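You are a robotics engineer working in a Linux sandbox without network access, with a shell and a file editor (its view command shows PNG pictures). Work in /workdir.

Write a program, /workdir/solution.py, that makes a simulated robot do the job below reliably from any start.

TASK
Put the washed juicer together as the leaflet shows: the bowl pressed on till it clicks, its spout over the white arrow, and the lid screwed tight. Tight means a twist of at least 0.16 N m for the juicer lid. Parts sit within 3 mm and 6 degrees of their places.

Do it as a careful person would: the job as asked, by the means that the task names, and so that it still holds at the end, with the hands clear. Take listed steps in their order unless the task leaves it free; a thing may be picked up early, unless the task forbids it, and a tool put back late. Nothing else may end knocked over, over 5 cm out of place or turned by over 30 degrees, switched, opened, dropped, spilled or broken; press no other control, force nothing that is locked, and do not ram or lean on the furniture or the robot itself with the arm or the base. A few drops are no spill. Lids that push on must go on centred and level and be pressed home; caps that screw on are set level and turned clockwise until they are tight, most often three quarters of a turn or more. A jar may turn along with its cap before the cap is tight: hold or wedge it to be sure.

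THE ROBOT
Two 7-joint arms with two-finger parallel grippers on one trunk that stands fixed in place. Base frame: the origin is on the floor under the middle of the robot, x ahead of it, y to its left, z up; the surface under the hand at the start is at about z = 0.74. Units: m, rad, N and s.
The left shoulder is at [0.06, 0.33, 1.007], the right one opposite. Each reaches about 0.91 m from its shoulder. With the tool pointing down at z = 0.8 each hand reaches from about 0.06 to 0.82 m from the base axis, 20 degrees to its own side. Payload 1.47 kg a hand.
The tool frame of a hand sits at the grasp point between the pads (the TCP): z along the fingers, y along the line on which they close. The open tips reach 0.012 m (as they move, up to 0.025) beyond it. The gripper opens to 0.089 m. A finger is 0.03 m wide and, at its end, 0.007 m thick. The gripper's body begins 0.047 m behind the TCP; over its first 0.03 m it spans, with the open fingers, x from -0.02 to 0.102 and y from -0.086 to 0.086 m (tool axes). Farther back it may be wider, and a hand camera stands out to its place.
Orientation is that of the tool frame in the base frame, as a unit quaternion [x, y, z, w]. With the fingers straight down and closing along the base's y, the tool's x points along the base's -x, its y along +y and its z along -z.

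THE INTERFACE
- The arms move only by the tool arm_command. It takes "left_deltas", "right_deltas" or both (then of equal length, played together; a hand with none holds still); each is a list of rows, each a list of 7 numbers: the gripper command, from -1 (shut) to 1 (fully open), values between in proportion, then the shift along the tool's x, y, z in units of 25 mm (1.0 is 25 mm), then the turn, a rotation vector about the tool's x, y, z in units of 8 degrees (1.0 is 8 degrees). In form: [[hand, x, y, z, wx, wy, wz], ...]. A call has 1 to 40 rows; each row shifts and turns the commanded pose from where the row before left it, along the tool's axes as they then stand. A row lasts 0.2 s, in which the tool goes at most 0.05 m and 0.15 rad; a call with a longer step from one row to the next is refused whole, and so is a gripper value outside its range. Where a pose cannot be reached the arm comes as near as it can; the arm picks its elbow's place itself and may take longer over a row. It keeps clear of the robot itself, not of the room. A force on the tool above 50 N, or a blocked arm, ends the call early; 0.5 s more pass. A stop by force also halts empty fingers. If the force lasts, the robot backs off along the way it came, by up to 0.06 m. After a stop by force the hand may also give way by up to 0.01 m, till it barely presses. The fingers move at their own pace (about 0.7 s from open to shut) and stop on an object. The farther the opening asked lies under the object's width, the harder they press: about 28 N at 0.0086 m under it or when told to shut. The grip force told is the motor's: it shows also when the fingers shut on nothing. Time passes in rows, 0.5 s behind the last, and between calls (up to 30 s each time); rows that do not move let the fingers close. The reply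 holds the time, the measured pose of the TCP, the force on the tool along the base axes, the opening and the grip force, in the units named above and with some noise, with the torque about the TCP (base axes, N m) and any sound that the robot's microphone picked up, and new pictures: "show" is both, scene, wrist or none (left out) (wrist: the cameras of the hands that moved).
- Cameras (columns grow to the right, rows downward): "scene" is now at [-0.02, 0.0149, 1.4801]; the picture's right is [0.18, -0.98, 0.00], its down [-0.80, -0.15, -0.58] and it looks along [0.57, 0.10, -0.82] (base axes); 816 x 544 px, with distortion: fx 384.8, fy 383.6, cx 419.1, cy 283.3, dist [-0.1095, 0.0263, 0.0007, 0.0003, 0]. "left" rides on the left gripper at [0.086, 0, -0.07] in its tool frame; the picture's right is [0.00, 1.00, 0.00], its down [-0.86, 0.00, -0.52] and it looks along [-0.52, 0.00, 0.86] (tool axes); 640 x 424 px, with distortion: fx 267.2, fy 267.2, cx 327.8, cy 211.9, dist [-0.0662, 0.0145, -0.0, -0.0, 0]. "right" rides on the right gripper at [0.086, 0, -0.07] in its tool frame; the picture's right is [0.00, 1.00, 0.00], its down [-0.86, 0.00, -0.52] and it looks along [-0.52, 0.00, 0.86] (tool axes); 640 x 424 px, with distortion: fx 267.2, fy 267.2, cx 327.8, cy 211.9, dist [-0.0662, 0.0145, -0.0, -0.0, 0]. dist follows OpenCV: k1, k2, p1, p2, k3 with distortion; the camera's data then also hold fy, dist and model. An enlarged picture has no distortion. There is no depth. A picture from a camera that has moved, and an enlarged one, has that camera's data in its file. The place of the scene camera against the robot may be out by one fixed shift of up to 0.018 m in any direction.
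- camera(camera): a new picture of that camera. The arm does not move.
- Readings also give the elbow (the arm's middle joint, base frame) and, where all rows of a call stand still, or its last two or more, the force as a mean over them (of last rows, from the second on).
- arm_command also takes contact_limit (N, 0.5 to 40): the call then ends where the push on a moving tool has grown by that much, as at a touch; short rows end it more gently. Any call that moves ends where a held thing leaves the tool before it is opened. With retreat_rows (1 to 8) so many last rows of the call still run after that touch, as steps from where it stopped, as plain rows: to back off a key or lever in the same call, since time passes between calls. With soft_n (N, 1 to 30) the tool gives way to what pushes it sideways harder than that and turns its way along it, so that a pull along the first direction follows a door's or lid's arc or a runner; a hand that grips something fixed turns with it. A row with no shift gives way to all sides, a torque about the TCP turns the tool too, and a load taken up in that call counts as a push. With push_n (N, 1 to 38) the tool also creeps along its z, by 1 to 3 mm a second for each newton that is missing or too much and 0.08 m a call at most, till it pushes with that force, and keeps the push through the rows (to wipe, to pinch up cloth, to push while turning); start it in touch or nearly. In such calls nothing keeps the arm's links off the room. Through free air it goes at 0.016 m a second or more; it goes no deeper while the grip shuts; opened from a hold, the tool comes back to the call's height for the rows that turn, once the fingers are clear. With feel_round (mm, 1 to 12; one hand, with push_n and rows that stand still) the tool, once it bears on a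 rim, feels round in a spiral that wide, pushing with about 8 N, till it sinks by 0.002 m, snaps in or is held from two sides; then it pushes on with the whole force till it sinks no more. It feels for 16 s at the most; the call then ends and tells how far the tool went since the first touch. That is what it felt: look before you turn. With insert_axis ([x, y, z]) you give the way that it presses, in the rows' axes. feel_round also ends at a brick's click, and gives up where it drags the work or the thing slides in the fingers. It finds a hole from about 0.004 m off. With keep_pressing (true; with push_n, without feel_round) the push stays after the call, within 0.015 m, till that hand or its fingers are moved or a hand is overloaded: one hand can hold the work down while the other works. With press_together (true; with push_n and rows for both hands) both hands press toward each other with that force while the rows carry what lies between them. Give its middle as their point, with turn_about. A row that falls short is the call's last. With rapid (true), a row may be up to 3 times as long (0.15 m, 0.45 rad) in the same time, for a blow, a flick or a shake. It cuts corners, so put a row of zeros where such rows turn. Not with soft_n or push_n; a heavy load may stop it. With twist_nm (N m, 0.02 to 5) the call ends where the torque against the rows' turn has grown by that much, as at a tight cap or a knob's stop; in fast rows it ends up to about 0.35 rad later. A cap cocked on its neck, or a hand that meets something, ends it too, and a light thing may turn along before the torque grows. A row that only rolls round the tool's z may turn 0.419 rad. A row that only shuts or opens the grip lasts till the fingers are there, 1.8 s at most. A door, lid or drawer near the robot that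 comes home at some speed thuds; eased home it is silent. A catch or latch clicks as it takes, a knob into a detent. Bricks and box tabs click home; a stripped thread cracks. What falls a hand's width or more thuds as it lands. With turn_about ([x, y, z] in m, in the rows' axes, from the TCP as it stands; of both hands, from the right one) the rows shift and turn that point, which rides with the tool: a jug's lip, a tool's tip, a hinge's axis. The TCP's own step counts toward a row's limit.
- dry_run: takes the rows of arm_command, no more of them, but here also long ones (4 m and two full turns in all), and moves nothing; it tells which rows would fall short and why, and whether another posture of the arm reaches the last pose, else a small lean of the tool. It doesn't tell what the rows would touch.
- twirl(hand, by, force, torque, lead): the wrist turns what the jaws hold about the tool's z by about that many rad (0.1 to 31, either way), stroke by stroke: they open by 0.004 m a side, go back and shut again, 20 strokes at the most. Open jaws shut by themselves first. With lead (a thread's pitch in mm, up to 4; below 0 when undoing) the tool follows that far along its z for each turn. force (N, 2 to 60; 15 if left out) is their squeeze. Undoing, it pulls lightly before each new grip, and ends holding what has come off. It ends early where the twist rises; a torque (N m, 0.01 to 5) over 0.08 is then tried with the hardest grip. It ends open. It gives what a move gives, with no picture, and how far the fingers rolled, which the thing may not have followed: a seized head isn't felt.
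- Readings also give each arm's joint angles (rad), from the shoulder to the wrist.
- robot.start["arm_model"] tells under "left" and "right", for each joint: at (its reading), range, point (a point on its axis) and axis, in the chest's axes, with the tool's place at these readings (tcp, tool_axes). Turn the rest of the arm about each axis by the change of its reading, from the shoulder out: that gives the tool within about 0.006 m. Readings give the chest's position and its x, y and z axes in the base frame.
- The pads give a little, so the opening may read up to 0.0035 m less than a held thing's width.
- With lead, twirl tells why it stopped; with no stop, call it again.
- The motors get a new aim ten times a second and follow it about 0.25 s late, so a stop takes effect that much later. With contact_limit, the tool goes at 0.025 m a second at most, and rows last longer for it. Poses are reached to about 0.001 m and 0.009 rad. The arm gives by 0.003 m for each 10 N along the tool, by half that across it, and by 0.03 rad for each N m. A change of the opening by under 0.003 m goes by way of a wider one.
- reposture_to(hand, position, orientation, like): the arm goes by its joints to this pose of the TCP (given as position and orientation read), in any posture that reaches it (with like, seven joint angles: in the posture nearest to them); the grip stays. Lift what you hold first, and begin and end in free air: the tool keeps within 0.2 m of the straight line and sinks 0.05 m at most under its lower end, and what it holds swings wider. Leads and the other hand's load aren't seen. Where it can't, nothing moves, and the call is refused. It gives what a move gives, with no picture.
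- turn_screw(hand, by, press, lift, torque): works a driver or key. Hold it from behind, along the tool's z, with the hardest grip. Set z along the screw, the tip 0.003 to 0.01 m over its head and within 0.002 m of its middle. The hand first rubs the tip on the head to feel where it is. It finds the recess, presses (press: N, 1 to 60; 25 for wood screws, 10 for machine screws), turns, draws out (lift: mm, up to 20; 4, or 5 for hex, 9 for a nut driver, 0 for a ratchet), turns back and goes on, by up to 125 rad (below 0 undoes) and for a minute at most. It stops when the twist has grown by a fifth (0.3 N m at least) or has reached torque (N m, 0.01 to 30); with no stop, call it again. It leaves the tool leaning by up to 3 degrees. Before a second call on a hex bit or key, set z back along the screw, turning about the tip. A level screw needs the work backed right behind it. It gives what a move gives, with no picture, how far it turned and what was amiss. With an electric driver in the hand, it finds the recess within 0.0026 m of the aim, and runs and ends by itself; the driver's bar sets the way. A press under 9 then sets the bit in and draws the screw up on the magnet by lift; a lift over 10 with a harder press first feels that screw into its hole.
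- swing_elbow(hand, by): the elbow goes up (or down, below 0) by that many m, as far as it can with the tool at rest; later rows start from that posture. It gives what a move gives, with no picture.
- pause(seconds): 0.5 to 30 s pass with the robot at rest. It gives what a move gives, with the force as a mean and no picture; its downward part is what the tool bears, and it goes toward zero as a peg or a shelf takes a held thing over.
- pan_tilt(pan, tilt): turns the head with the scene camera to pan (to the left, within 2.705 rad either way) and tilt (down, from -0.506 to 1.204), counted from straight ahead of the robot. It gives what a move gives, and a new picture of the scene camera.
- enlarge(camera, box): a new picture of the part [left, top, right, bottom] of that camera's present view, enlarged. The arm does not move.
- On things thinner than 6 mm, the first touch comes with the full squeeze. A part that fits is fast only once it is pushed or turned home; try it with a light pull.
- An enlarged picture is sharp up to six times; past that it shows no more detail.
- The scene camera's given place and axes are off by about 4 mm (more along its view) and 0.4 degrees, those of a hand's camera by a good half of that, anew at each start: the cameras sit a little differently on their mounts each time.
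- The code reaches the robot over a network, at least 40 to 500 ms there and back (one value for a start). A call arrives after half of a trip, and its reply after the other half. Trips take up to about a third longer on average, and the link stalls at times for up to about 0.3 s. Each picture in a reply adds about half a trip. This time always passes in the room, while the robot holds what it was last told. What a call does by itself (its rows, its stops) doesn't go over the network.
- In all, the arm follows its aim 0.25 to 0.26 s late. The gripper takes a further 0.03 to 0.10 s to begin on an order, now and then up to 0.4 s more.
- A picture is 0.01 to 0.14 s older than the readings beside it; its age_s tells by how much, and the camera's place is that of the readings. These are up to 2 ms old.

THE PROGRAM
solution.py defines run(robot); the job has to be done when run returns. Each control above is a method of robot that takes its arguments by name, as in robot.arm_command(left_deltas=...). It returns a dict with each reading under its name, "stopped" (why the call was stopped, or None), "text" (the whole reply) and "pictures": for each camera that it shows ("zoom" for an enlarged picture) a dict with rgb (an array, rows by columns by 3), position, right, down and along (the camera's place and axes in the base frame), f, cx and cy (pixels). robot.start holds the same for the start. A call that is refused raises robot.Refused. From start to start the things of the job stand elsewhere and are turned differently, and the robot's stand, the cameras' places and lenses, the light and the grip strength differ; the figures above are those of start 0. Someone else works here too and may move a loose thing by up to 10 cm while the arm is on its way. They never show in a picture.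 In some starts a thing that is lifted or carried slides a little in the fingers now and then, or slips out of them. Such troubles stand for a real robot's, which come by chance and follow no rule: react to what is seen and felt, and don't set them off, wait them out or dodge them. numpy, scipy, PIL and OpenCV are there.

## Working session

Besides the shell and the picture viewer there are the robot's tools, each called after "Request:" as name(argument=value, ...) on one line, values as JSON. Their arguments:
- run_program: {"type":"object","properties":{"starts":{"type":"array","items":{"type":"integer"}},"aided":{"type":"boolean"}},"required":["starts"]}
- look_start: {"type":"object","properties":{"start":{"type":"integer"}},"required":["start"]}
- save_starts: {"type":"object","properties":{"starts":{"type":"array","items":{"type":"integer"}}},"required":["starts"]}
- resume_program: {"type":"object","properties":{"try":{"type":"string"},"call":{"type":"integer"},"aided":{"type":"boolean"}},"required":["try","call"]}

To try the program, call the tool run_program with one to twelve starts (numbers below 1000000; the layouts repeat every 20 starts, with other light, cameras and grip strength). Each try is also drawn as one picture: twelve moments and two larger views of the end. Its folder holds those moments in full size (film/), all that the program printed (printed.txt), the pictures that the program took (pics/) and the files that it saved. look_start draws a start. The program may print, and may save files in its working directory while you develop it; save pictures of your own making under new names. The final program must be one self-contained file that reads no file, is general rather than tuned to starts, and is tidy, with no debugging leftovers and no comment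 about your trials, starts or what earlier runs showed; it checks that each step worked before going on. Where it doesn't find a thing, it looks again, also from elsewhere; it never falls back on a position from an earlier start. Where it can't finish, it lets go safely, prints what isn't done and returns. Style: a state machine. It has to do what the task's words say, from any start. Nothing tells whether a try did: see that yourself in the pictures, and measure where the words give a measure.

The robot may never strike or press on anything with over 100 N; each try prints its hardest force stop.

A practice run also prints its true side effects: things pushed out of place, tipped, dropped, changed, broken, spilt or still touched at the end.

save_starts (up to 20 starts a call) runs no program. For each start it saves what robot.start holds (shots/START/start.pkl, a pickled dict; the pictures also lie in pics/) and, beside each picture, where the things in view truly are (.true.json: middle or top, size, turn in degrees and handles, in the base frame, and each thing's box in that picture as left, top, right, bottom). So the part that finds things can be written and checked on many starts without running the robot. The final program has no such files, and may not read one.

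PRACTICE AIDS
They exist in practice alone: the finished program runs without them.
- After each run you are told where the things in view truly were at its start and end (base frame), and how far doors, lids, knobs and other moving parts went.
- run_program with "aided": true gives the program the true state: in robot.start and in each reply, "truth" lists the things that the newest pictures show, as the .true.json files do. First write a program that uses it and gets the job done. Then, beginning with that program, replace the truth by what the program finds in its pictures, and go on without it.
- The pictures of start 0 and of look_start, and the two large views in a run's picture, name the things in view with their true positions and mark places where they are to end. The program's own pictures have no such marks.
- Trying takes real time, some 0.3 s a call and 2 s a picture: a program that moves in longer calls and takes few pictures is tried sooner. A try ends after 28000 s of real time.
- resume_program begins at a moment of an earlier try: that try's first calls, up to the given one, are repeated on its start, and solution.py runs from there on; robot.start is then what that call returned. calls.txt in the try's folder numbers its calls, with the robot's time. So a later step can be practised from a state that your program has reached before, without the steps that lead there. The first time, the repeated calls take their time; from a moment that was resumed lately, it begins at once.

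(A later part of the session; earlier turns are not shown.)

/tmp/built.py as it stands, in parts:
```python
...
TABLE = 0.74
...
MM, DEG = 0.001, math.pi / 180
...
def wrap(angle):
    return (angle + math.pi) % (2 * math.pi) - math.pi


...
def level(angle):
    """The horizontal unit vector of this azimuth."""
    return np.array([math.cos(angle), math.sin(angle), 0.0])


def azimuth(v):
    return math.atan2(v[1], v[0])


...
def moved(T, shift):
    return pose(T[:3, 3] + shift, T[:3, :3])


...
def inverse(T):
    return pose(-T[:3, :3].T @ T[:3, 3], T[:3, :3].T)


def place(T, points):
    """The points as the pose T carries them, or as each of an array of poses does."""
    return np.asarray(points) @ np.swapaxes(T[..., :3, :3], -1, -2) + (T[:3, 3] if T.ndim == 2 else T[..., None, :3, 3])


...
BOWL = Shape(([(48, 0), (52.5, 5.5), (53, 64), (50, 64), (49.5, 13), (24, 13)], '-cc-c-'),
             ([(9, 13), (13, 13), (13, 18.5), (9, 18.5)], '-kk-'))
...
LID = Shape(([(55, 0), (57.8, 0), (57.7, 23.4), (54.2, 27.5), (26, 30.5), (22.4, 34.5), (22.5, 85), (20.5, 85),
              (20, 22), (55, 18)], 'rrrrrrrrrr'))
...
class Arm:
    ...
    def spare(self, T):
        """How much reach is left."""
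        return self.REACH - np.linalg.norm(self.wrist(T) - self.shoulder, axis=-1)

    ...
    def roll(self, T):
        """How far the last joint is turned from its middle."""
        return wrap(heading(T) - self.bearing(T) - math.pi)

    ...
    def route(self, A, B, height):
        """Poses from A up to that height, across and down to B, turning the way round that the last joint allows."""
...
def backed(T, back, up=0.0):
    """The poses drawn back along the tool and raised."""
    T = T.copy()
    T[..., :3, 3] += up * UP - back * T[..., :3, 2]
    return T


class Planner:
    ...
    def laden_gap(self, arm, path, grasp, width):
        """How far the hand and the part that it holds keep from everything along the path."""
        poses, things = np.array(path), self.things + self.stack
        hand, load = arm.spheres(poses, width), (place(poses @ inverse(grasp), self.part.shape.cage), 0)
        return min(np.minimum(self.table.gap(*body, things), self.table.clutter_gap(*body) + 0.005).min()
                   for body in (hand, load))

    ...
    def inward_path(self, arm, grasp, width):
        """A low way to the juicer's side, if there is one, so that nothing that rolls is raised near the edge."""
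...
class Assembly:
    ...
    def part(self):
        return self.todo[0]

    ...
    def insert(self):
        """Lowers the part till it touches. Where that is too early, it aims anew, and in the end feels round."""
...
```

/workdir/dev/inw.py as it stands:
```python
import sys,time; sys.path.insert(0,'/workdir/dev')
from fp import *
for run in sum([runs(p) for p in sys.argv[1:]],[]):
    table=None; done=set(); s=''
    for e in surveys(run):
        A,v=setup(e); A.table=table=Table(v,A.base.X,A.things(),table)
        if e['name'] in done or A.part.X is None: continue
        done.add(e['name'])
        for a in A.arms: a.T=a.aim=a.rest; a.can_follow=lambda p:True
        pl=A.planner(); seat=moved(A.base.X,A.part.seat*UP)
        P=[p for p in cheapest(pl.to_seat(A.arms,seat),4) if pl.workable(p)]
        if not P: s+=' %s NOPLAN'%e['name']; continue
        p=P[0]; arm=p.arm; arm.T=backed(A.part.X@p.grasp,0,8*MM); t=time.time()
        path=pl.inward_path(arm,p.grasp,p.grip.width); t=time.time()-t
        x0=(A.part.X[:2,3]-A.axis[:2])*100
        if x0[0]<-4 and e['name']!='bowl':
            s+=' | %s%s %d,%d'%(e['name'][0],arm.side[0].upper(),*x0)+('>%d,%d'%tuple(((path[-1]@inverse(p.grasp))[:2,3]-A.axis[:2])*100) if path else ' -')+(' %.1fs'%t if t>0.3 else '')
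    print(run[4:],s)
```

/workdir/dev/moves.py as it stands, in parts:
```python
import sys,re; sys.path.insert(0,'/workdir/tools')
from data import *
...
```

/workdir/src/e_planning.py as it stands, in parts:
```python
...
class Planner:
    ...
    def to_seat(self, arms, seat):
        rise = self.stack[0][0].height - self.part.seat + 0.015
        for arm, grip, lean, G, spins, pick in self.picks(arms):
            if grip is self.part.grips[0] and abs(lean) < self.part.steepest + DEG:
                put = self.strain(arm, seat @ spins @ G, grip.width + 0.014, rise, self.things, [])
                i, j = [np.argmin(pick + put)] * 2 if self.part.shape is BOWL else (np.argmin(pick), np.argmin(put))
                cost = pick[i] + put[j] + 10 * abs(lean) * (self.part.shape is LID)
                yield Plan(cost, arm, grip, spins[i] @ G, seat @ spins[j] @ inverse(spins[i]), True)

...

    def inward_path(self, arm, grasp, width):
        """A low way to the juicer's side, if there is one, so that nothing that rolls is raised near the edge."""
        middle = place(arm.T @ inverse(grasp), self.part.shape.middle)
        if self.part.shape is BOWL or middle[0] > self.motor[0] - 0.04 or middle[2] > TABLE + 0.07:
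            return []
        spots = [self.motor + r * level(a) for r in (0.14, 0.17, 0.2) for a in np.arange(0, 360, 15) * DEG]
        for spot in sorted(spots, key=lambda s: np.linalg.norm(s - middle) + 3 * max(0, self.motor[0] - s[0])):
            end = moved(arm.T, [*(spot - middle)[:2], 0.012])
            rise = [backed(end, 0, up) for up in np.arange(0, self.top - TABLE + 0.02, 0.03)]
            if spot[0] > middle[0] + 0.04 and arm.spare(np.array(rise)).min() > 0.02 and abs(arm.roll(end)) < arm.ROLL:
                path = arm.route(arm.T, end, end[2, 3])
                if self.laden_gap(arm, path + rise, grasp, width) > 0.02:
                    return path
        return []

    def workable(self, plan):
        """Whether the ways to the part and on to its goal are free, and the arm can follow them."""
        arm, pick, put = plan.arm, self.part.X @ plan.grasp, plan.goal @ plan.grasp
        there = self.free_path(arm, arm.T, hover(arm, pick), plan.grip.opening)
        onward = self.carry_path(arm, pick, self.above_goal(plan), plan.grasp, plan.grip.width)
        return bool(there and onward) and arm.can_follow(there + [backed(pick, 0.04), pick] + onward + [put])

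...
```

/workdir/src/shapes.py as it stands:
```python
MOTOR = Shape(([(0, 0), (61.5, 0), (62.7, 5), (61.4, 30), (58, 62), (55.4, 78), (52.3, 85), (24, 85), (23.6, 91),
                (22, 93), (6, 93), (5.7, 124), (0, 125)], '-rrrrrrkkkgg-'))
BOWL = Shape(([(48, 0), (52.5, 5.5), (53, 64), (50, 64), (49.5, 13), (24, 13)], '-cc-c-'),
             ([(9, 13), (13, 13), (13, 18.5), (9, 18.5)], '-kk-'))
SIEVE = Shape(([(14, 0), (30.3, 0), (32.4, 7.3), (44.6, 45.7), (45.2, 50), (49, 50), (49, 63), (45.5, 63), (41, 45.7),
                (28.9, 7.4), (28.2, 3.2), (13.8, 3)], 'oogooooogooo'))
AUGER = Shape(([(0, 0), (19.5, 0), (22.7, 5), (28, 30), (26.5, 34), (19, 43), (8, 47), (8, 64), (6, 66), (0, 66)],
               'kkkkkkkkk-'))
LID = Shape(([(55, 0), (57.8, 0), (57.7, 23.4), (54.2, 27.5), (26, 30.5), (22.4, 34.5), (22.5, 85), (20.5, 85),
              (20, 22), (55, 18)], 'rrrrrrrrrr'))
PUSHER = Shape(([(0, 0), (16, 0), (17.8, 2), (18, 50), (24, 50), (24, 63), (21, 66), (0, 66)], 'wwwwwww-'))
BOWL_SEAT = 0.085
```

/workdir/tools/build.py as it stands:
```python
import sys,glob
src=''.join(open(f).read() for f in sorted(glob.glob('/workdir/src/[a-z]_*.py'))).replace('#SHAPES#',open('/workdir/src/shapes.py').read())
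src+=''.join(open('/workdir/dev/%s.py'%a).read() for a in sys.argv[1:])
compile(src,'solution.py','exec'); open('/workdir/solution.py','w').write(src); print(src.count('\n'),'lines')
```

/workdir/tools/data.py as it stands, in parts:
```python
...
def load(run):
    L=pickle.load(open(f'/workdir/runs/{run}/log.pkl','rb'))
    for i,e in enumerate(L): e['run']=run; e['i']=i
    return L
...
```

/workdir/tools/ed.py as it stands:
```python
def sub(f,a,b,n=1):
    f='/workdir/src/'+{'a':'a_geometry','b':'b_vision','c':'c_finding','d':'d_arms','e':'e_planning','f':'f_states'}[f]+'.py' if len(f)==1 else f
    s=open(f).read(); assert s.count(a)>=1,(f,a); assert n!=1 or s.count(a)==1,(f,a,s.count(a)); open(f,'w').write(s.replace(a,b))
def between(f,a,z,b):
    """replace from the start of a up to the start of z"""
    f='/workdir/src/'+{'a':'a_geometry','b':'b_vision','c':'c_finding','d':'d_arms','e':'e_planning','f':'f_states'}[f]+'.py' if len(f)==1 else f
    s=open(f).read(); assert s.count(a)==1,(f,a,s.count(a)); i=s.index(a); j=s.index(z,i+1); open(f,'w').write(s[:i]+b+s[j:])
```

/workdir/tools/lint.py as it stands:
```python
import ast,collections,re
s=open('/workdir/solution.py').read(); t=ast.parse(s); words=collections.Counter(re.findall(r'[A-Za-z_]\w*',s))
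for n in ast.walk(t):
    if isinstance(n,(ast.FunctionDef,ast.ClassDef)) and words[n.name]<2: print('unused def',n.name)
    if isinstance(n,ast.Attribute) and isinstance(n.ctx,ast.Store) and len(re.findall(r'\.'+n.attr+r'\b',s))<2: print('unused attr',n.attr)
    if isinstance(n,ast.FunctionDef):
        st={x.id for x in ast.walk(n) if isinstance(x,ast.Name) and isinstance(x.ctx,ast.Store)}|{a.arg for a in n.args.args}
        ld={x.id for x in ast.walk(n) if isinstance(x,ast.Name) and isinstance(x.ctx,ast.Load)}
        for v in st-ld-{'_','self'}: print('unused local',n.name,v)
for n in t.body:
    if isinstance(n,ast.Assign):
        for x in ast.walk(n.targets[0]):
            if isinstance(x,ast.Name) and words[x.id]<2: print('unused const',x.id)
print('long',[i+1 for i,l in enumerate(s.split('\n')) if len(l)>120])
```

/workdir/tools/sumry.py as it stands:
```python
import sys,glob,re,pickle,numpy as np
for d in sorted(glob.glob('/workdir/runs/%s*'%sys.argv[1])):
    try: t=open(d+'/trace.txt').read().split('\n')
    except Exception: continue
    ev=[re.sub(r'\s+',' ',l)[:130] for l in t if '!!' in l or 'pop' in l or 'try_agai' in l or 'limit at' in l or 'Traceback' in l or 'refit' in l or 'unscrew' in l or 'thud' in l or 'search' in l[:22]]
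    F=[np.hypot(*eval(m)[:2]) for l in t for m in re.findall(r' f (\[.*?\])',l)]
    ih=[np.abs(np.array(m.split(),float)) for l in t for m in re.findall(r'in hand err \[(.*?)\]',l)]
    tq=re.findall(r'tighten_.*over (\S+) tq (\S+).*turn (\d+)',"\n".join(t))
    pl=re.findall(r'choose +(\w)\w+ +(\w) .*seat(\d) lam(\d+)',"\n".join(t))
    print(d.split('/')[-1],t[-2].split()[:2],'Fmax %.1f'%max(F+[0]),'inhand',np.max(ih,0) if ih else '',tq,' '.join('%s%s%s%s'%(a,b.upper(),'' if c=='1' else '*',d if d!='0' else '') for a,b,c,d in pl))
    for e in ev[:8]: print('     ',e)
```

```bash
cd /workdir && cat > /tmp/e.py <<'E'
import sys; sys.path.insert(0,'/workdir/tools')
from ed import *
between('e','''    def inward_path(self''','''    def workable''','''    def inward_path(self, arm, grasp, width):
        """A low way round to the juicer's side, if there is one, so that nothing that rolls is raised near the edge."""
        middle, start = place(arm.T @ inverse(grasp), self.part.shape.middle), backed(arm.T, 0, 0.012)
        if self.part.shape is BOWL or middle[2] > TABLE + 0.07:
            return []
        out, enough = (middle - self.motor) * [1, 1, 0], min(0.02, self.laden_gap(arm, [start], grasp, width) - 2 * MM)
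        ends = [r * level(side * a * DEG) for r in (0.14, 0.17, 0.2) for side in (-1, 1) for a in (90, 105, 120, 135)]
        for end in sorted(ends, key=lambda end: np.linalg.norm(end - out) - 3 * end[0]):
            arc = azimuth(out) + np.linspace(0, wrap(azimuth(end) - azimuth(out)), 9)
            path = [moved(start, np.linalg.norm(end) * level(angle) - out) for angle in arc]
            lead = arm.route(arm.T, path[0], start[2, 3])
            rise = [backed(path[-1], 0, up) for up in np.arange(0, self.top - TABLE + 0.02, 0.03)]
            if (end[0] > out[0] + 0.04 and arm.spare(np.array(rise)).min() > 0.01 and abs(arm.roll(path[-1])) < arm.ROLL
                    and self.laden_gap(arm, lead, grasp, width) > enough
                    and self.laden_gap(arm, path + rise, grasp, width) > 0.015):
                return lead + path[2::2]
        return []

''')
sub('e','''                cost = pick[i] + put[j] + 10 * abs(lean) * (self.part.shape is LID)
''','''                across = max(0, np.sign(arm.shoulder[1]) * (self.motor[1] - self.part.X[1, 3]))
                cost = pick[i] + put[j] + 4 * across + 10 * abs(lean) * (self.part.shape is LID)
''')
E
python3 /tmp/e.py && python3 tools/build.py && python3 tools/lint.py; python3 dev/inw.py 035 036
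```

```text
1623 lines
long []
start14  | aR -12,-11>0,-17 | lL -8,20>0,20
start15  | lL -14,14>0,17 | pL -12,-8>-6,-12
start16  | lL -14,13>0,20 | pR -15,-7>0,-20
start17  | aR -12,-13>0,-17 | lR -17,21 - | pL -12,4>0,14
start18  | lL -16,1>0,17 | pR -12,-12>0,-17
start19  | aR -12,-19>-5,19 | lL -13,28>0,20
start40  | lL -16,4>0,20 | pR -13,-14>0,-20
start43  | sR -15,-2 - | lL -11,26>0,20 | pR -8,-14>0,-17
start45 
start51  | lR -15,15>-8,14 | pR -13,0>0,-17
start41  | aR -14,-11>0,-14 | lL -11,17>0,17 | pL -17,0>0,17
start42  | aR -4,-21>0,-20 | lL -15,8>0,17 | pR -13,-10>0,-17
start44  | aL -16,-2 - | lL -9,15>0,17 | pR -15,-10>0,-17
start45  | lR -10,17>-4,16 | pR -13,-1>0,-17
start46  | aL -14,-5>-6,-12 | lL -15,25>0,20 | pL -18,4>0,17
start47  | aL -16,3>-12,12 | lL -11,22>0,20 | pR -7,-18>0,-20
start48  | aR -13,0>0,-17 | lL -9,20>0,20 | pR -10,-21>0,-20
start49  | aR -14,-15>-8,-14 | lR -17,13>-8,14
start50  | aR -8,-14 - | lL -16,2>0,20 | pR -7,-22>0,-20
start52  | aR -10,-19>0,-20 | lL -11,15>0,17 | pR -12,-7>0,-14
start53  | lL -18,-9>0,20 | pR -5,-16>0,-17
start54  | aR -12,-10>0,-17 | lL -8,20>0,20
```

```bash
cd /workdir && cat > /tmp/e.py <<'E'
import sys; sys.path.insert(0,'/workdir/tools')
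from ed import *
between('e','''        for end in sorted(ends, key''','''    def workable''','''        for end in sorted(ends, key=lambda end: np.linalg.norm(end - out) - 3 * end[0]):
            swing = wrap(azimuth(end) - azimuth(out))
            if end[0] < out[0] + 0.04 or abs(swing) > 110 * DEG:
                continue
            arc = [moved(start, np.linalg.norm(end) * level(azimuth(out) + t * swing) - out)
                   for t in np.linspace(0, 1, 9)]
            lead = arm.route(arm.T, arc[0], start[2, 3])
            rise = [backed(arc[-1], 0, up) for up in np.arange(0, self.top - TABLE + 0.02, 0.03)]
            if (arm.spare(np.array(rise)).min() > 0.01 and abs(arm.roll(arc[-1])) < arm.ROLL
                    and self.laden_gap(arm, lead, grasp, width) > enough
                    and self.laden_gap(arm, arc + rise, grasp, width) > 0.015):
                return lead + arc[2::2]
        return []

''')
E
python3 /tmp/e.py && python3 tools/build.py && python3 tools/lint.py; python3 tools/build.py wrap
```

```text
1626 lines
long []
1696 lines
```

Request:
run_program(starts=[126,134,136,137,138,139,140,141,142,143,144,145], aided=true)

```text
start 126: the program ran to its end; ended at 311 s after 179 calls; force stops 0; side effects: none; picture: runs/049_start126/film.png
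truly, at the start (base frame, m): juicer sieve middle [0.693, -0.131, 0.771], turned -23.0 degrees; juicer auger middle [0.479, -0.031, 0.773], turned 4.0 degrees; juicer pusher middle [0.438, 0.072, 0.773], turned -86.0 degrees; juicer bowl middle [0.709, 0.289, 0.772], turned -70.0 degrees; juicer lid middle [0.469, 0.28, 0.782], turned 139.0 degrees; blue bottle hood middle [0.515, 0.415, 0.762], turned 90.0 degrees; juicer motor middle [0.62, 0.025, 0.802], turned -90.0 degrees
truly, at the end (base frame, m): juicer sieve middle [0.621, 0.026, 0.87], turned -40.0 degrees; juicer pusher middle [0.619, 0.026, 0.947], turned -71.0 degrees; juicer bowl middle [0.599, 0.014, 0.857], turned -90.0 degrees; juicer lid middle [0.62, 0.025, 0.922], turned 114.0 degrees; yellow bottle collar middle [0.505, 0.505, 0.751], turned 90.0 degrees; blue bottle hood middle [0.515, 0.415, 0.762], turned 90.0 degrees; filter seal middle [0.58, -0.765, 0.76], turned 90.0 degrees; mineral cartridge middle [0.655, -0.625, 0.785], turned 90.0 degrees; blue bottle collar middle [0.595, 0.505, 0.751], turned 90.0 degrees; filter seal middle [0.58, -0.84, 0.76], turned 90.0 degrees; baby bottle caddy middle [0.645, 0.725, 0.76], turned -90.0 degrees; pink bottle hood middle [0.605, 0.415, 0.762], turned 90.0 degrees; seal board middle [0.58, -0.84, 0.749], turned -90.0 degrees; sediment cartridge middle [0.705, -0.555, 0.785], turned 90.0 degrees
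The juicer is put together.

start 134: the program ran to its end; ended at 413 s after 211 calls; force stops 0; side effects: none; picture: runs/049_start134/film.png
truly, at the start (base frame, m): juicer sieve middle [0.7, -0.126, 0.771], turned 95.0 degrees; juicer auger middle [0.448, -0.184, 0.773], turned -107.0 degrees; juicer pusher middle [0.703, -0.225, 0.773], turned -114.0 degrees; juicer bowl middle [0.661, 0.148, 0.772], turned 7.0 degrees; juicer lid middle [0.486, 0.128, 0.782], turned -37.0 degrees; juicer motor middle [0.57, -0.075, 0.802], turned -90.0 degrees; blue bottle hood middle [0.465, 0.315, 0.762], turned 90.0 degrees; pink bottle hood middle [0.555, 0.315, 0.762], turned 90.0 degrees
truly, at the end (base frame, m): juicer sieve middle [0.57, -0.074, 0.87], turned 111.0 degrees; juicer pusher middle [0.571, -0.074, 0.947], turned -114.0 degrees; juicer bowl middle [0.548, -0.085, 0.857], turned -91.0 degrees; juicer lid middle [0.57, -0.075, 0.922], turned -54.0 degrees; mineral cartridge middle [0.605, -0.725, 0.785], turned 90.0 degrees; baby bottle caddy middle [0.595, 0.625, 0.76], turned -90.0 degrees; yellow bottle collar middle [0.455, 0.405, 0.751], turned 90.0 degrees; sediment cartridge middle [0.655, -0.655, 0.785], turned 90.0 degrees; blue baby bottle middle [0.465, 0.925, 0.8], turned -130.0 degrees; blue bottle collar middle [0.545, 0.405, 0.751], turned 90.0 degrees; filter seal middle [0.53, -0.865, 0.76], turned 90.0 degrees; blue bottle hood middle [0.465, 0.315, 0.762], turned 90.0 degrees; pink baby bottle middle [0.55, 0.925, 0.8], turned 90.0 degrees
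carry: the part slipped out of the fingers
carry: the part slipped out of the fingers
The juicer is put together.

start 136: the program ran to its end; ended at 361 s after 193 calls; force stops 0; side effects: none; picture: runs/049_start136/film.png
truly, at the start (base frame, m): juicer sieve middle [0.683, -0.186, 0.771], turned -147.0 degrees; juicer auger middle [0.726, -0.062, 0.773], turned 122.0 degrees; juicer pusher middle [0.418, -0.096, 0.773], turned 23.0 degrees; juicer bowl middle [0.648, 0.183, 0.772], turned -151.0 degrees; juicer lid middle [0.425, 0.114, 0.782], turned -95.0 degrees; juicer motor middle [0.57, -0.025, 0.802], turned -90.0 degrees
truly, at the end (base frame, m): juicer sieve middle [0.57, -0.025, 0.87], turned -135.0 degrees; juicer pusher middle [0.57, -0.026, 0.947], turned 49.0 degrees; juicer bowl middle [0.548, -0.036, 0.857], turned -91.0 degrees; juicer lid middle [0.57, -0.025, 0.922], turned -100.0 degrees; yellow bottle collar middle [0.455, 0.455, 0.751], turned 90.0 degrees; mineral cartridge middle [0.605, -0.675, 0.785], turned 90.0 degrees; baby bottle caddy middle [0.595, 0.675, 0.76], turned -90.0 degrees; filter seal middle [0.53, -0.815, 0.76], turned 90.0 degrees; blue bottle collar middle [0.545, 0.455, 0.751], turned 90.0 degrees; sediment cartridge middle [0.655, -0.605, 0.785], turned 90.0 degrees; blue bottle hood middle [0.465, 0.365, 0.762], turned 90.0 degrees; pink bottle hood middle [0.555, 0.365, 0.762], turned 90.0 degrees; filter seal middle [0.53, -0.89, 0.76], turned 90.0 degrees; pink bottle collar middle [0.635, 0.455, 0.751], turned 90.0 degrees; blue baby bottle middle [0.465, 0.975, 0.8], turned -130.0 degrees; seal board middle [0.53, -0.89, 0.749], turned -90.0 degrees
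carry: the part slipped out of the fingers
The juicer is put together.

start 137: the program ran to its end; ended at 379 s after 173 calls; force stops 0; side effects: none; picture: runs/049_start137/film.png
truly, at the start (base frame, m): juicer sieve middle [0.706, -0.281, 0.771], turned 2.0 degrees; juicer auger middle [0.546, -0.207, 0.773], turned 80.0 degrees; juicer pusher middle [0.548, -0.028, 0.773], turned 23.0 degrees; juicer bowl middle [0.697, 0.148, 0.772], turned -120.0 degrees; juicer lid middle [0.499, 0.136, 0.782], turned -99.0 degrees; blue bottle hood middle [0.565, 0.315, 0.762], turned 90.0 degrees; juicer motor middle [0.67, -0.075, 0.802], turned -90.0 degrees
truly, at the end (base frame, m): juicer sieve middle [0.669, -0.075, 0.87], turned 4.0 degrees; juicer pusher middle [0.669, -0.075, 0.947], turned 68.0 degrees; juicer bowl middle [0.649, -0.086, 0.857], turned -90.0 degrees; juicer lid middle [0.67, -0.075, 0.922], turned -107.0 degrees; yellow bottle collar middle [0.555, 0.405, 0.751], turned 90.0 degrees; blue baby bottle middle [0.565, 0.925, 0.8], turned -130.0 degrees
The juicer is put together.

start 138: the program ran to its end; ended at 377 s after 196 calls; force stops 0; side effects: bb hood pink tipped; bb hood pink was pushed out of place; bb hood blue was pushed out of place; picture: runs/049_start138/film.png
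truly, at the start (base frame, m): juicer sieve middle [0.696, -0.199, 0.771], turned -97.0 degrees; juicer auger middle [0.539, -0.206, 0.773], turned -146.0 degrees; juicer pusher middle [0.443, -0.148, 0.773], turned -138.0 degrees; juicer bowl middle [0.539, 0.215, 0.772], turned -47.0 degrees; juicer lid middle [0.407, -0.009, 0.782], turned -37.0 degrees; juicer motor middle [0.57, -0.025, 0.802], turned -90.0 degrees; blue bottle hood middle [0.465, 0.365, 0.762], turned 90.0 degrees
truly, at the end (base frame, m): juicer sieve middle [0.571, -0.023, 0.869], turned -83.0 degrees; juicer pusher middle [0.571, -0.023, 0.947], turned -106.0 degrees; juicer bowl middle [0.549, -0.035, 0.857], turned -90.0 degrees; juicer lid middle [0.57, -0.024, 0.922], turned 88.0 degrees; pink bottle hood middle [0.491, 0.498, 0.762], turned 30.0 degrees; yellow bottle collar middle [0.447, 0.458, 0.751], turned 88.0 degrees; mineral cartridge middle [0.605, -0.675, 0.785], turned 90.0 degrees; blue bottle collar middle [0.544, 0.495, 0.751], turned 89.0 degrees; baby bottle caddy middle [0.595, 0.675, 0.76], turned -90.0 degrees; filter seal middle [0.53, -0.815, 0.76], turned 90.0 degrees; sediment cartridge middle [0.655, -0.605, 0.785], turned 90.0 degrees; filter seal middle [0.53, -0.89, 0.76], turned 90.0 degrees; pink bottle collar middle [0.635, 0.455, 0.751], turned 90.0 degrees; blue baby bottle middle [0.465, 0.975, 0.8], turned -130.0 degrees; seal board middle [0.53, -0.89, 0.749], turned -90.0 degrees
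carry: the part slipped out of the fingers
Not done: the bowl has come off its catch.

start 139: the program ran to its end; ended at 322 s after 184 calls; force stops 0; side effects: none; picture: runs/049_start139/film.png
truly, at the start (base frame, m): juicer sieve middle [0.636, -0.216, 0.771], turned -172.0 degrees; juicer auger middle [0.447, -0.269, 0.773], turned -134.0 degrees; juicer pusher middle [0.535, -0.283, 0.773], turned 82.0 degrees; juicer bowl middle [0.62, 0.109, 0.772], turned 174.0 degrees; juicer lid middle [0.429, 0.202, 0.782], turned 17.0 degrees; juicer motor middle [0.57, -0.075, 0.802], turned -90.0 degrees; blue bottle hood middle [0.465, 0.315, 0.762], turned 90.0 degrees; pink bottle hood middle [0.555, 0.315, 0.762], turned 90.0 degrees
truly, at the end (base frame, m): juicer sieve middle [0.571, -0.075, 0.87], turned -156.0 degrees; juicer pusher middle [0.571, -0.074, 0.947], turned 112.0 degrees; juicer bowl middle [0.549, -0.086, 0.857], turned -90.0 degrees; juicer lid middle [0.57, -0.075, 0.922], turned -6.0 degrees; mineral cartridge middle [0.605, -0.725, 0.785], turned 90.0 degrees; baby bottle caddy middle [0.595, 0.625, 0.76], turned -90.0 degrees; yellow bottle collar middle [0.455, 0.405, 0.751], turned 90.0 degrees; sediment cartridge middle [0.655, -0.655, 0.785], turned 90.0 degrees; blue baby bottle middle [0.465, 0.925, 0.8], turned -130.0 degrees; blue bottle collar middle [0.545, 0.405, 0.751], turned 90.0 degrees; filter seal middle [0.53, -0.865, 0.76], turned 90.0 degrees; blue bottle hood middle [0.465, 0.315, 0.762], turned 90.0 degrees; pink baby bottle middle [0.55, 0.925, 0.8], turned 90.0 degrees
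The juicer is put together.

start 140: the program ran to its end; ended at 348 s after 192 calls; force stops 0; side effects: none; picture: runs/049_start140/film.png
truly, at the start (base frame, m): juicer sieve middle [0.64, -0.172, 0.771], turned 91.0 degrees; juicer auger middle [0.716, -0.052, 0.773], turned -37.0 degrees; juicer pusher middle [0.43, -0.172, 0.773], turned 73.0 degrees; juicer bowl middle [0.569, 0.221, 0.772], turned 49.0 degrees; juicer lid middle [0.406, 0.021, 0.782], turned 59.0 degrees; blue bottle hood middle [0.465, 0.365, 0.762], turned 90.0 degrees; juicer motor middle [0.57, -0.025, 0.802], turned -90.0 degrees; pink bottle hood middle [0.555, 0.365, 0.762], turned 90.0 degrees; yellow bottle hood middle [0.645, 0.365, 0.762], turned 90.0 degrees; yellow bottle collar middle [0.455, 0.455, 0.751], turned 90.0 degrees; blue bottle collar middle [0.545, 0.455, 0.751], turned 90.0 degrees
truly, at the end (base frame, m): juicer sieve middle [0.57, -0.026, 0.87], turned 108.0 degrees; juicer pusher middle [0.569, -0.025, 0.947], turned 73.0 degrees; juicer bowl middle [0.549, -0.036, 0.857], turned -90.0 degrees; juicer lid middle [0.57, -0.025, 0.922], turned 112.0 degrees; yellow bottle collar middle [0.455, 0.455, 0.751], turned 90.0 degrees; mineral cartridge middle [0.605, -0.675, 0.785], turned 90.0 degrees; baby bottle caddy middle [0.595, 0.675, 0.76], turned -90.0 degrees; filter seal middle [0.53, -0.815, 0.76], turned 90.0 degrees; blue bottle collar middle [0.545, 0.455, 0.751], turned 90.0 degrees; sediment cartridge middle [0.655, -0.605, 0.785], turned 90.0 degrees; blue bottle hood middle [0.465, 0.365, 0.762], turned 90.0 degrees; pink bottle hood middle [0.555, 0.365, 0.762], turned 90.0 degrees; filter seal middle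 [0.53, -0.89, 0.76], turned 90.0 degrees; pink bottle collar middle [0.635, 0.455, 0.751], turned 90.0 degrees; blue baby bottle middle [0.465, 0.975, 0.8], turned -130.0 degrees; seal board middle [0.53, -0.89, 0.749], turned -90.0 degrees
carry: the part slipped out of the fingers
The juicer is put together.

start 141: the program ran to its end; ended at 317 s after 173 calls; force stops 0; side effects: none; picture: runs/049_start141/film.png
truly, at the start (base frame, m): juicer sieve middle [0.784, -0.091, 0.771], turned 125.0 degrees; juicer auger middle [0.531, -0.04, 0.773], turned 116.0 degrees; juicer pusher middle [0.496, 0.079, 0.773], turned -125.0 degrees; juicer bowl middle [0.732, 0.302, 0.772], turned -86.0 degrees; juicer lid middle [0.551, 0.251, 0.782], turned 72.0 degrees; blue bottle hood middle [0.565, 0.465, 0.762], turned 90.0 degrees; juicer motor middle [0.67, 0.075, 0.802], turned -90.0 degrees
truly, at the end (base frame, m): juicer sieve middle [0.67, 0.076, 0.87], turned 143.0 degrees; juicer pusher middle [0.67, 0.074, 0.947], turned -125.0 degrees; juicer bowl middle [0.649, 0.064, 0.857], turned -90.0 degrees; juicer lid middle [0.67, 0.075, 0.922], turned 64.0 degrees; yellow bottle collar middle [0.555, 0.555, 0.751], turned 90.0 degrees; blue bottle hood middle [0.565, 0.465, 0.762], turned 90.0 degrees; filter seal middle [0.63, -0.715, 0.76], turned 90.0 degrees; blue bottle collar middle [0.645, 0.555, 0.751], turned 90.0 degrees; filter seal middle [0.63, -0.79, 0.76], turned 90.0 degrees; mineral cartridge middle [0.705, -0.575, 0.785], turned 90.0 degrees; pink bottle hood middle [0.655, 0.465, 0.762], turned 90.0 degrees; seal board middle [0.63, -0.79, 0.749], turned -90.0 degrees
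The juicer is put together.

start 142: the program ran to its end; ended at 521 s after 255 calls; force stops 0; side effects: none; picture: runs/049_start142/film.png
truly, at the start (base frame, m): juicer sieve middle [0.695, -0.195, 0.771], turned 19.0 degrees; juicer auger middle [0.524, -0.239, 0.773], turned 32.0 degrees; juicer pusher middle [0.436, -0.135, 0.773], turned -161.0 degrees; juicer bowl middle [0.622, 0.225, 0.772], turned 166.0 degrees; juicer lid middle [0.414, 0.059, 0.782], turned 72.0 degrees; juicer motor middle [0.57, -0.025, 0.802], turned -90.0 degrees; blue bottle hood middle [0.465, 0.365, 0.762], turned 90.0 degrees; pink bottle hood middle [0.555, 0.365, 0.762], turned 90.0 degrees
truly, at the end (base frame, m): juicer sieve middle [0.569, -0.025, 0.87], turned 54.0 degrees; juicer pusher middle [0.569, -0.024, 0.947], turned -137.0 degrees; juicer bowl middle [0.549, -0.036, 0.857], turned -91.0 degrees; juicer lid middle [0.57, -0.025, 0.922], turned 133.0 degrees; yellow bottle collar middle [0.455, 0.455, 0.751], turned 90.0 degrees; mineral cartridge middle [0.605, -0.675, 0.785], turned 90.0 degrees; baby bottle caddy middle [0.595, 0.675, 0.76], turned -90.0 degrees; filter seal middle [0.53, -0.815, 0.76], turned 90.0 degrees; blue bottle collar middle [0.545, 0.455, 0.751], turned 90.0 degrees; sediment cartridge middle [0.655, -0.605, 0.785], turned 90.0 degrees; blue bottle hood middle [0.465, 0.365, 0.762], turned 90.0 degrees; pink bottle hood middle [0.555, 0.365, 0.762], turned 90.0 degrees; filter seal middle [0.53, -0.89, 0.76], turned 90.0 degrees; pink bottle collar middle [0.635, 0.455, 0.751], turned 90.0 degrees; blue baby bottle middle [0.465, 0.975, 0.8], turned -130.0 degrees; seal board middle [0.53,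 -0.89, 0.749], turned -90.0 degrees
carry: the part slipped out of the fingers
carry: the part slipped out of the fingers
carry: the part slipped out of the fingers
The juicer is put together.

start 143: the program ran to its end; ended at 413 s after 237 calls; force stops 0; side effects: none; picture: runs/049_start143/film.png
truly, at the start (base frame, m): juicer sieve middle [0.411, 0.052, 0.771], turned -40.0 degrees; juicer auger middle [0.594, -0.04, 0.773], turned -14.0 degrees; juicer pusher middle [0.482, -0.071, 0.773], turned -97.0 degrees; juicer bowl middle [0.63, 0.342, 0.772], turned -73.0 degrees; juicer lid middle [0.457, 0.344, 0.782], turned 169.0 degrees; juicer motor middle [0.57, 0.075, 0.802], turned -90.0 degrees; blue bottle hood middle [0.465, 0.465, 0.762], turned 90.0 degrees; pink bottle hood middle [0.555, 0.465, 0.762], turned 90.0 degrees; yellow bottle collar middle [0.455, 0.555, 0.751], turned 90.0 degrees
truly, at the end (base frame, m): juicer sieve middle [0.571, 0.074, 0.87], turned -67.0 degrees; juicer pusher middle [0.57, 0.074, 0.947], turned -67.0 degrees; juicer bowl middle [0.549, 0.064, 0.857], turned -89.0 degrees; juicer lid middle [0.57, 0.075, 0.922], turned 139.0 degrees; yellow bottle collar middle [0.455, 0.555, 0.751], turned 90.0 degrees; blue bottle hood middle [0.465, 0.465, 0.762], turned 90.0 degrees; filter seal middle [0.53, -0.715, 0.76], turned 90.0 degrees; blue bottle collar middle [0.545, 0.555, 0.751], turned 90.0 degrees; mineral cartridge middle [0.605, -0.575, 0.785], turned 90.0 degrees; pink bottle hood middle [0.555, 0.465, 0.762], turned 90.0 degrees; filter seal middle [0.53, -0.79, 0.76], turned 90.0 degrees; seal board middle [0.53, -0.79, 0.749], turned -90.0 degrees; baby bottle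 caddy middle [0.595, 0.775, 0.76], turned -90.0 degrees; sediment cartridge middle [0.655, -0.505, 0.785], turned 90.0 degrees; pink bottle collar middle [0.635, 0.555, 0.751], turned 90.0 degrees; filter seal middle [0.53, -0.865, 0.76], turned 90.0 degrees
carry: the part slipped out of the fingers
carry: the part slipped out of the fingers
carry: the part slipped out of the fingers
The juicer is put together.

start 144: the program ran to its end; ended at 312 s after 177 calls; force stops 0; side effects: none; picture: runs/049_start144/film.png
truly, at the start (base frame, m): juicer sieve middle [0.667, -0.181, 0.771], turned 41.0 degrees; juicer auger middle [0.412, -0.044, 0.773], turned -130.0 degrees; juicer pusher middle [0.413, -0.133, 0.773], turned 89.0 degrees; juicer bowl middle [0.674, 0.175, 0.772], turned -98.0 degrees; juicer lid middle [0.479, 0.134, 0.782], turned -116.0 degrees; blue bottle hood middle [0.465, 0.365, 0.762], turned 90.0 degrees; juicer motor middle [0.57, -0.025, 0.802], turned -90.0 degrees; pink bottle hood middle [0.555, 0.365, 0.762], turned 90.0 degrees
truly, at the end (base frame, m): juicer sieve middle [0.57, -0.024, 0.87], turned 56.0 degrees; juicer pusher middle [0.57, -0.024, 0.947], turned 118.0 degrees; juicer bowl middle [0.549, -0.036, 0.857], turned -90.0 degrees; juicer lid middle [0.57, -0.025, 0.922], turned -109.0 degrees; yellow bottle collar middle [0.455, 0.455, 0.751], turned 90.0 degrees; mineral cartridge middle [0.605, -0.675, 0.785], turned 90.0 degrees; baby bottle caddy middle [0.595, 0.675, 0.76], turned -90.0 degrees; blue bottle collar middle [0.545, 0.455, 0.751], turned 90.0 degrees; filter seal middle [0.53, -0.815, 0.76], turned 90.0 degrees; blue bottle hood middle [0.465, 0.365, 0.762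], turned 90.0 degrees; sediment cartridge middle [0.655, -0.605, 0.785], turned 90.0 degrees; pink bottle hood middle [0.555, 0.365, 0.762], turned 90.0 degrees; filter seal middle [0.53, -0.89, 0.76], turned 90.0 degrees; pink bottle collar middle [0.635, 0.455, 0.751], turned 90.0 degrees; blue baby bottle middle [0.465, 0.975, 0.8], turned -130.0 degrees; seal board middle [0.53, -0.89, 0.749], turned -90.0 degrees
The juicer is put together.

start 145: the program ran to its end; ended at 328 s after 178 calls; force stops 0; side effects: none; picture: runs/049_start145/film.png
truly, at the start (base frame, m): juicer sieve middle [0.657, -0.291, 0.771], turned -168.0 degrees; juicer auger middle [0.776, -0.072, 0.773], turned -39.0 degrees; juicer pusher middle [0.48, -0.142, 0.773], turned -170.0 degrees; juicer bowl middle [0.688, 0.098, 0.772], turned 174.0 degrees; juicer lid middle [0.511, 0.055, 0.782], turned 82.0 degrees; blue bottle hood middle [0.515, 0.265, 0.762], turned 90.0 degrees; juicer motor middle [0.62, -0.125, 0.802], turned -90.0 degrees; pink bottle hood middle [0.605, 0.265, 0.762], turned 90.0 degrees; yellow bottle collar middle [0.505, 0.355, 0.751], turned 90.0 degrees
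truly, at the end (base frame, m): juicer sieve middle [0.62, -0.124, 0.87], turned -154.0 degrees; juicer auger middle [0.62, -0.124, 0.877], turned -31.0 degrees; juicer pusher middle [0.62, -0.123, 0.947], turned 145.0 degrees; juicer bowl middle [0.599, -0.136, 0.857], turned -90.0 degrees; juicer lid middle [0.62, -0.125, 0.922], turned 59.0 degrees; blue baby bottle middle [0.515, 0.875, 0.8], turned -130.0 degrees; baby bottle caddy middle [0.645, 0.575, 0.76], turned -90.0 degrees; pink baby bottle middle [0.6, 0.875, 0.8], turned 90.0 degrees; mineral cartridge middle [0.655, -0.775, 0.785], turned 90.0 degrees; yellow bottle collar middle [0.505, 0.355, 0.751], turned 90.0 degrees; sediment cartridge middle [0.705, -0.705, 0.785], turned 90.0 degrees
The juicer is put together.
```

```bash
cd /workdir && python3 tools/sumry.py 049
```

```text
049_start126 ['179', '311.2'] Fmax 1.4 inhand [1.6 1.5 1.1] [('2.0', '0.29', '342')] bL sR sR aL lL pL10
049_start134 ['211', '412.9'] Fmax 1.8 inhand [1.5 1.  1.7] [('0.3', '0.28', '342')] bL bL sR aR aR lL pR
       36 83.6 !! carry Trouble('the part slipped out of the fingers')
      108 207.2 !! carry Trouble('the part slipped out of the fingers')
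049_start136 ['193', '361.2'] Fmax 1.8 inhand [1.6 1.4 1.3] [('-0.0', '0.29', '346')] bL sR aR10 lL pR pR
      164 309.9 !! carry Trouble('the part slipped out of the fingers')
049_start137 ['173', '379.2'] Fmax 1.8 inhand [1.2 1.5 2.8] [('-2.3', '0.28', '348')] bL10 sR aR10 lR pL30
049_start138 ['196', '377.2'] Fmax 1.5 inhand [1.5 0.6 1.1] [('-1.5', '0.28', '346')] bL bL sR aR lL pR
       36 80.7 !! carry Trouble('the part slipped out of the fingers')
      191 367.7 .. arm_command ['heard: pop'] stopped in row 10 (right hand): the force on the tool changed by as much as was asked; the
049_start139 ['184', '321.5'] Fmax 2.0 inhand [1.7 2.2 0.7] [('0.3', '0.28', '342')] bL bL sR aR lL pR
049_start140 ['192', '347.7'] Fmax 1.3 inhand [1.1 1.3 0.5] [('0.3', '0.28', '346')] bL bL sR aR10 lL pR
       36 77.3 !! carry Trouble('the part slipped out of the fingers')
049_start141 ['173', '316.9'] Fmax 1.1 inhand [1.3 1.7 1.3] [('1.8', '0.32', '342')] bL sR15 aR20 lL pL10
049_start142 ['255', '520.5'] Fmax 1.6 inhand [1.3 1.3 0.4] [('-1.7', '0.51', '346')] bL sR sR aR aR aR*60 aR lL pR
       64 138.2 !! carry Trouble('the part slipped out of the fingers')
      108 217.4 !! carry Trouble('the part slipped out of the fingers')
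      127 251.8 !! carry Trouble('the part slipped out of the fingers')
049_start143 ['237', '413.4'] Fmax 4.8 inhand [2.1 1.3 3.1] [('-0.6', '0.29', '346')] bL sR sL sL aR10 lL lL pR10
       64 113.3 !! carry Trouble('the part slipped out of the fingers')
       83 144.8 !! carry Trouble('the part slipped out of the fingers')
      161 278.5 !! carry Trouble('the part slipped out of the fingers')
049_start144 ['177', '312.3'] Fmax 1.3 inhand [1.1 1.1 0.7] [('-0.8', '0.29', '346')] bL sR aL lL pR
049_start145 ['178', '327.4'] Fmax 2.1 inhand [0.8 1.  0.7] [('-0.2', '0.28', '345')] bL20 sR aR20 lR pR10
```

```bash
cd /workdir && grep -v "      f " runs/049_start138/trace.txt | cut -c1-175 | awk '($1>=22 && $1<=52) || $1>=160'; python3 - <<'E'
import sys; sys.path.insert(0,'/workdir/tools')
from data import *
L=load('049_start138'); prev={}
for e in L:
    for k,t in e['truth'].items():
        if ('hood' in k or 'collar' in k or k=='bowl') and (k not in prev or np.linalg.norm(np.array(t['centre'])-prev[k])>0.004): print(e['i'],e['n'],e['tag'],e['cam'],k,t['centre'],t['tilt'],t['yaw']); prev[k]=np.array(t['centre'])
E
```

```text
 23   61.8 survey   bowl   r at [549 239 772] t0 err [ 2.1  1.5 -0. ] t0 yaw -1.2 leaflet 0.794 edge 0.320 front 0.407 (0.5s)
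 24   61.8 choose   bowl   l at [549 239 772] t0 plan c0.0 seat1 lam0 lean 0/0 roll 0.0/-0.3 goal [ 0.57 -0.02  0.83] t0 (0.1s)
 26   66.4 approach bowl   l at [547 238 772] t0 err [-0.5  0.2  0.2] t0 yaw -0.6 (0.1s)
 31   74.3 close_in bowl   l at [546 238 772] t0 err [-1.   0.4  0.4] t0 yaw -0.4 (0.2s)
 34   77.7 take_hol bowl   l at [544 239 781] t0 err [ 0.8 -0.   0.2] t0 yaw 0.5 w 4.7 over -75.8 (0.1s)
 36   80.7     .. arm_command [] stopped in row 11 (left hand): the held thing left the tool; the commanded pose is now the measured one
 36   80.7   !! carry Trouble('the part slipped out of the fingers')
 36   80.7 carry    bowl   l at [545 239 772] t0 (0.0s)
 38   85.3 recover  bowl   l (0.0s)
 42   92.0 survey   bowl   l at [467 331 772] t0 err [2.4 1.4 0.3] t0 yaw -0.3 leaflet 0.794 edge 0.320 front 0.407 (0.5s)
 43   92.0 choose   bowl   l at [467 331 772] t0 plan c0.1 seat1 lam0 lean 0/0 roll -1.3/-0.0 goal [ 0.57 -0.02  0.83] t0 (0.1s)
 45   97.0 approach bowl   l at [465 329 772] t0 err [-0.2 -0.6  0.2] t0 yaw 0.2 (0.1s)
 50  105.1 close_in bowl   l at [465 329 772] t0 err [-0.2 -0.2  0.3] t0 yaw 0.2 (0.2s)
163  320.4 tighten_ lid    l at [570 -24 921] t0 w 44.5 over -1.5 tq 0.28 F [ 1.  -2.4 -0.4] turn 346 (0.0s)
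165  323.5 release  lid    l at [406  -8 783] t0 (0.0s)
166  323.5 check    lid    l (0.1s)
170  332.4 survey   pusher l at [ 442 -147  773] t0 err [-1.4  0.6  0. ] t0 leaflet 0.794 edge 0.320 front 0.407 (0.3s)
171  332.4 choose   pusher r at [ 442 -147  773] t0 plan c0.0 seat1 lam0 lean 0/0 roll -0.4/-0.0 goal [ 0.57 -0.02  0.91] t0 (0.1s)
173  338.2 approach pusher r at [ 444 -148  773] t0 err [1.3 0.1 0.1] t0 (0.1s)
178  347.0 close_in pusher r at [ 443 -148  773] t0 err [ 0.5  0.2 -0.1] t0 (0.2s)
181  350.9 take_hol pusher r at [ 444 -147  781] t0 err [-1.1 -0.4 -0.1] t0 w 48.0 over -166.6 (0.1s)
183  356.2 carry    pusher r at [ 509  -61 1013] t0 w 48.0 over 65.5 (0.0s)
184  356.2     in hand err [ 0.8 -0.6  0.1] tilt 0.2/0
186  358.7     in hand err [ 0.4 -0.2 -0.2] tilt 0.0/0
187  360.0 align    pusher r at [ 571  -23 1008] t0 w 48.0 over 60.4 (0.2s)
191  367.7     .. arm_command ['heard: pop'] stopped in row 10 (right hand): the force on the tool changed by as much as was asked; the commanded pose now lies on the row's li
191  367.7 insert   pusher r at [571 -24 947] t0 w 48.0 over -0.3 (0.0s)
193  370.5 release  pusher r at [ 443 -148  773] t0 (0.0s)
194  370.5 check    pusher r (0.1s)
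196  377.2 survey   None   r leaflet 0.794 edge 0.320 front 0.407 (0.0s)
0 0 start scene bowl [0.539, 0.215, 0.772] 0 -47.0
0 0 start scene blue bottle hood [0.465, 0.365, 0.762] 0 90.0
3 3 survey scene yellow bottle collar [0.455, 0.455, 0.751] 0 90.0
3 3 survey scene blue bottle collar [0.545, 0.455, 0.751] 0 90.0
3 3 survey scene pink bottle hood [0.555, 0.365, 0.762] 0 90.0
3 3 survey scene pink bottle collar [0.635, 0.455, 0.751] 0 90.0
6 7 calibrate_hands left yellow bottle hood [0.645, 0.365, 0.762] 0 90.0
18 41 survey scene bowl [0.442, 0.336, 0.772] 0 -133.0
18 41 survey scene blue bottle hood [0.379, 0.215, 0.762] 0 120.0
18 41 survey scene yellow bottle collar [0.447, 0.458, 0.751] 0 88.0
18 41 survey scene blue bottle collar [0.544, 0.495, 0.751] 0 89.0
18 41 survey scene pink bottle hood [0.491, 0.498, 0.762] 180 30.0
24 56 align left bowl [0.487, 0.0, 0.908] 1 -93.0
25 58 align left bowl [0.548, -0.036, 0.907] 0 -90.0
26 61 align left bowl [0.548, -0.036, 0.867] 0 -90.0
27 66 check left bowl [0.549, -0.036, 0.857] 0 -90.0
```

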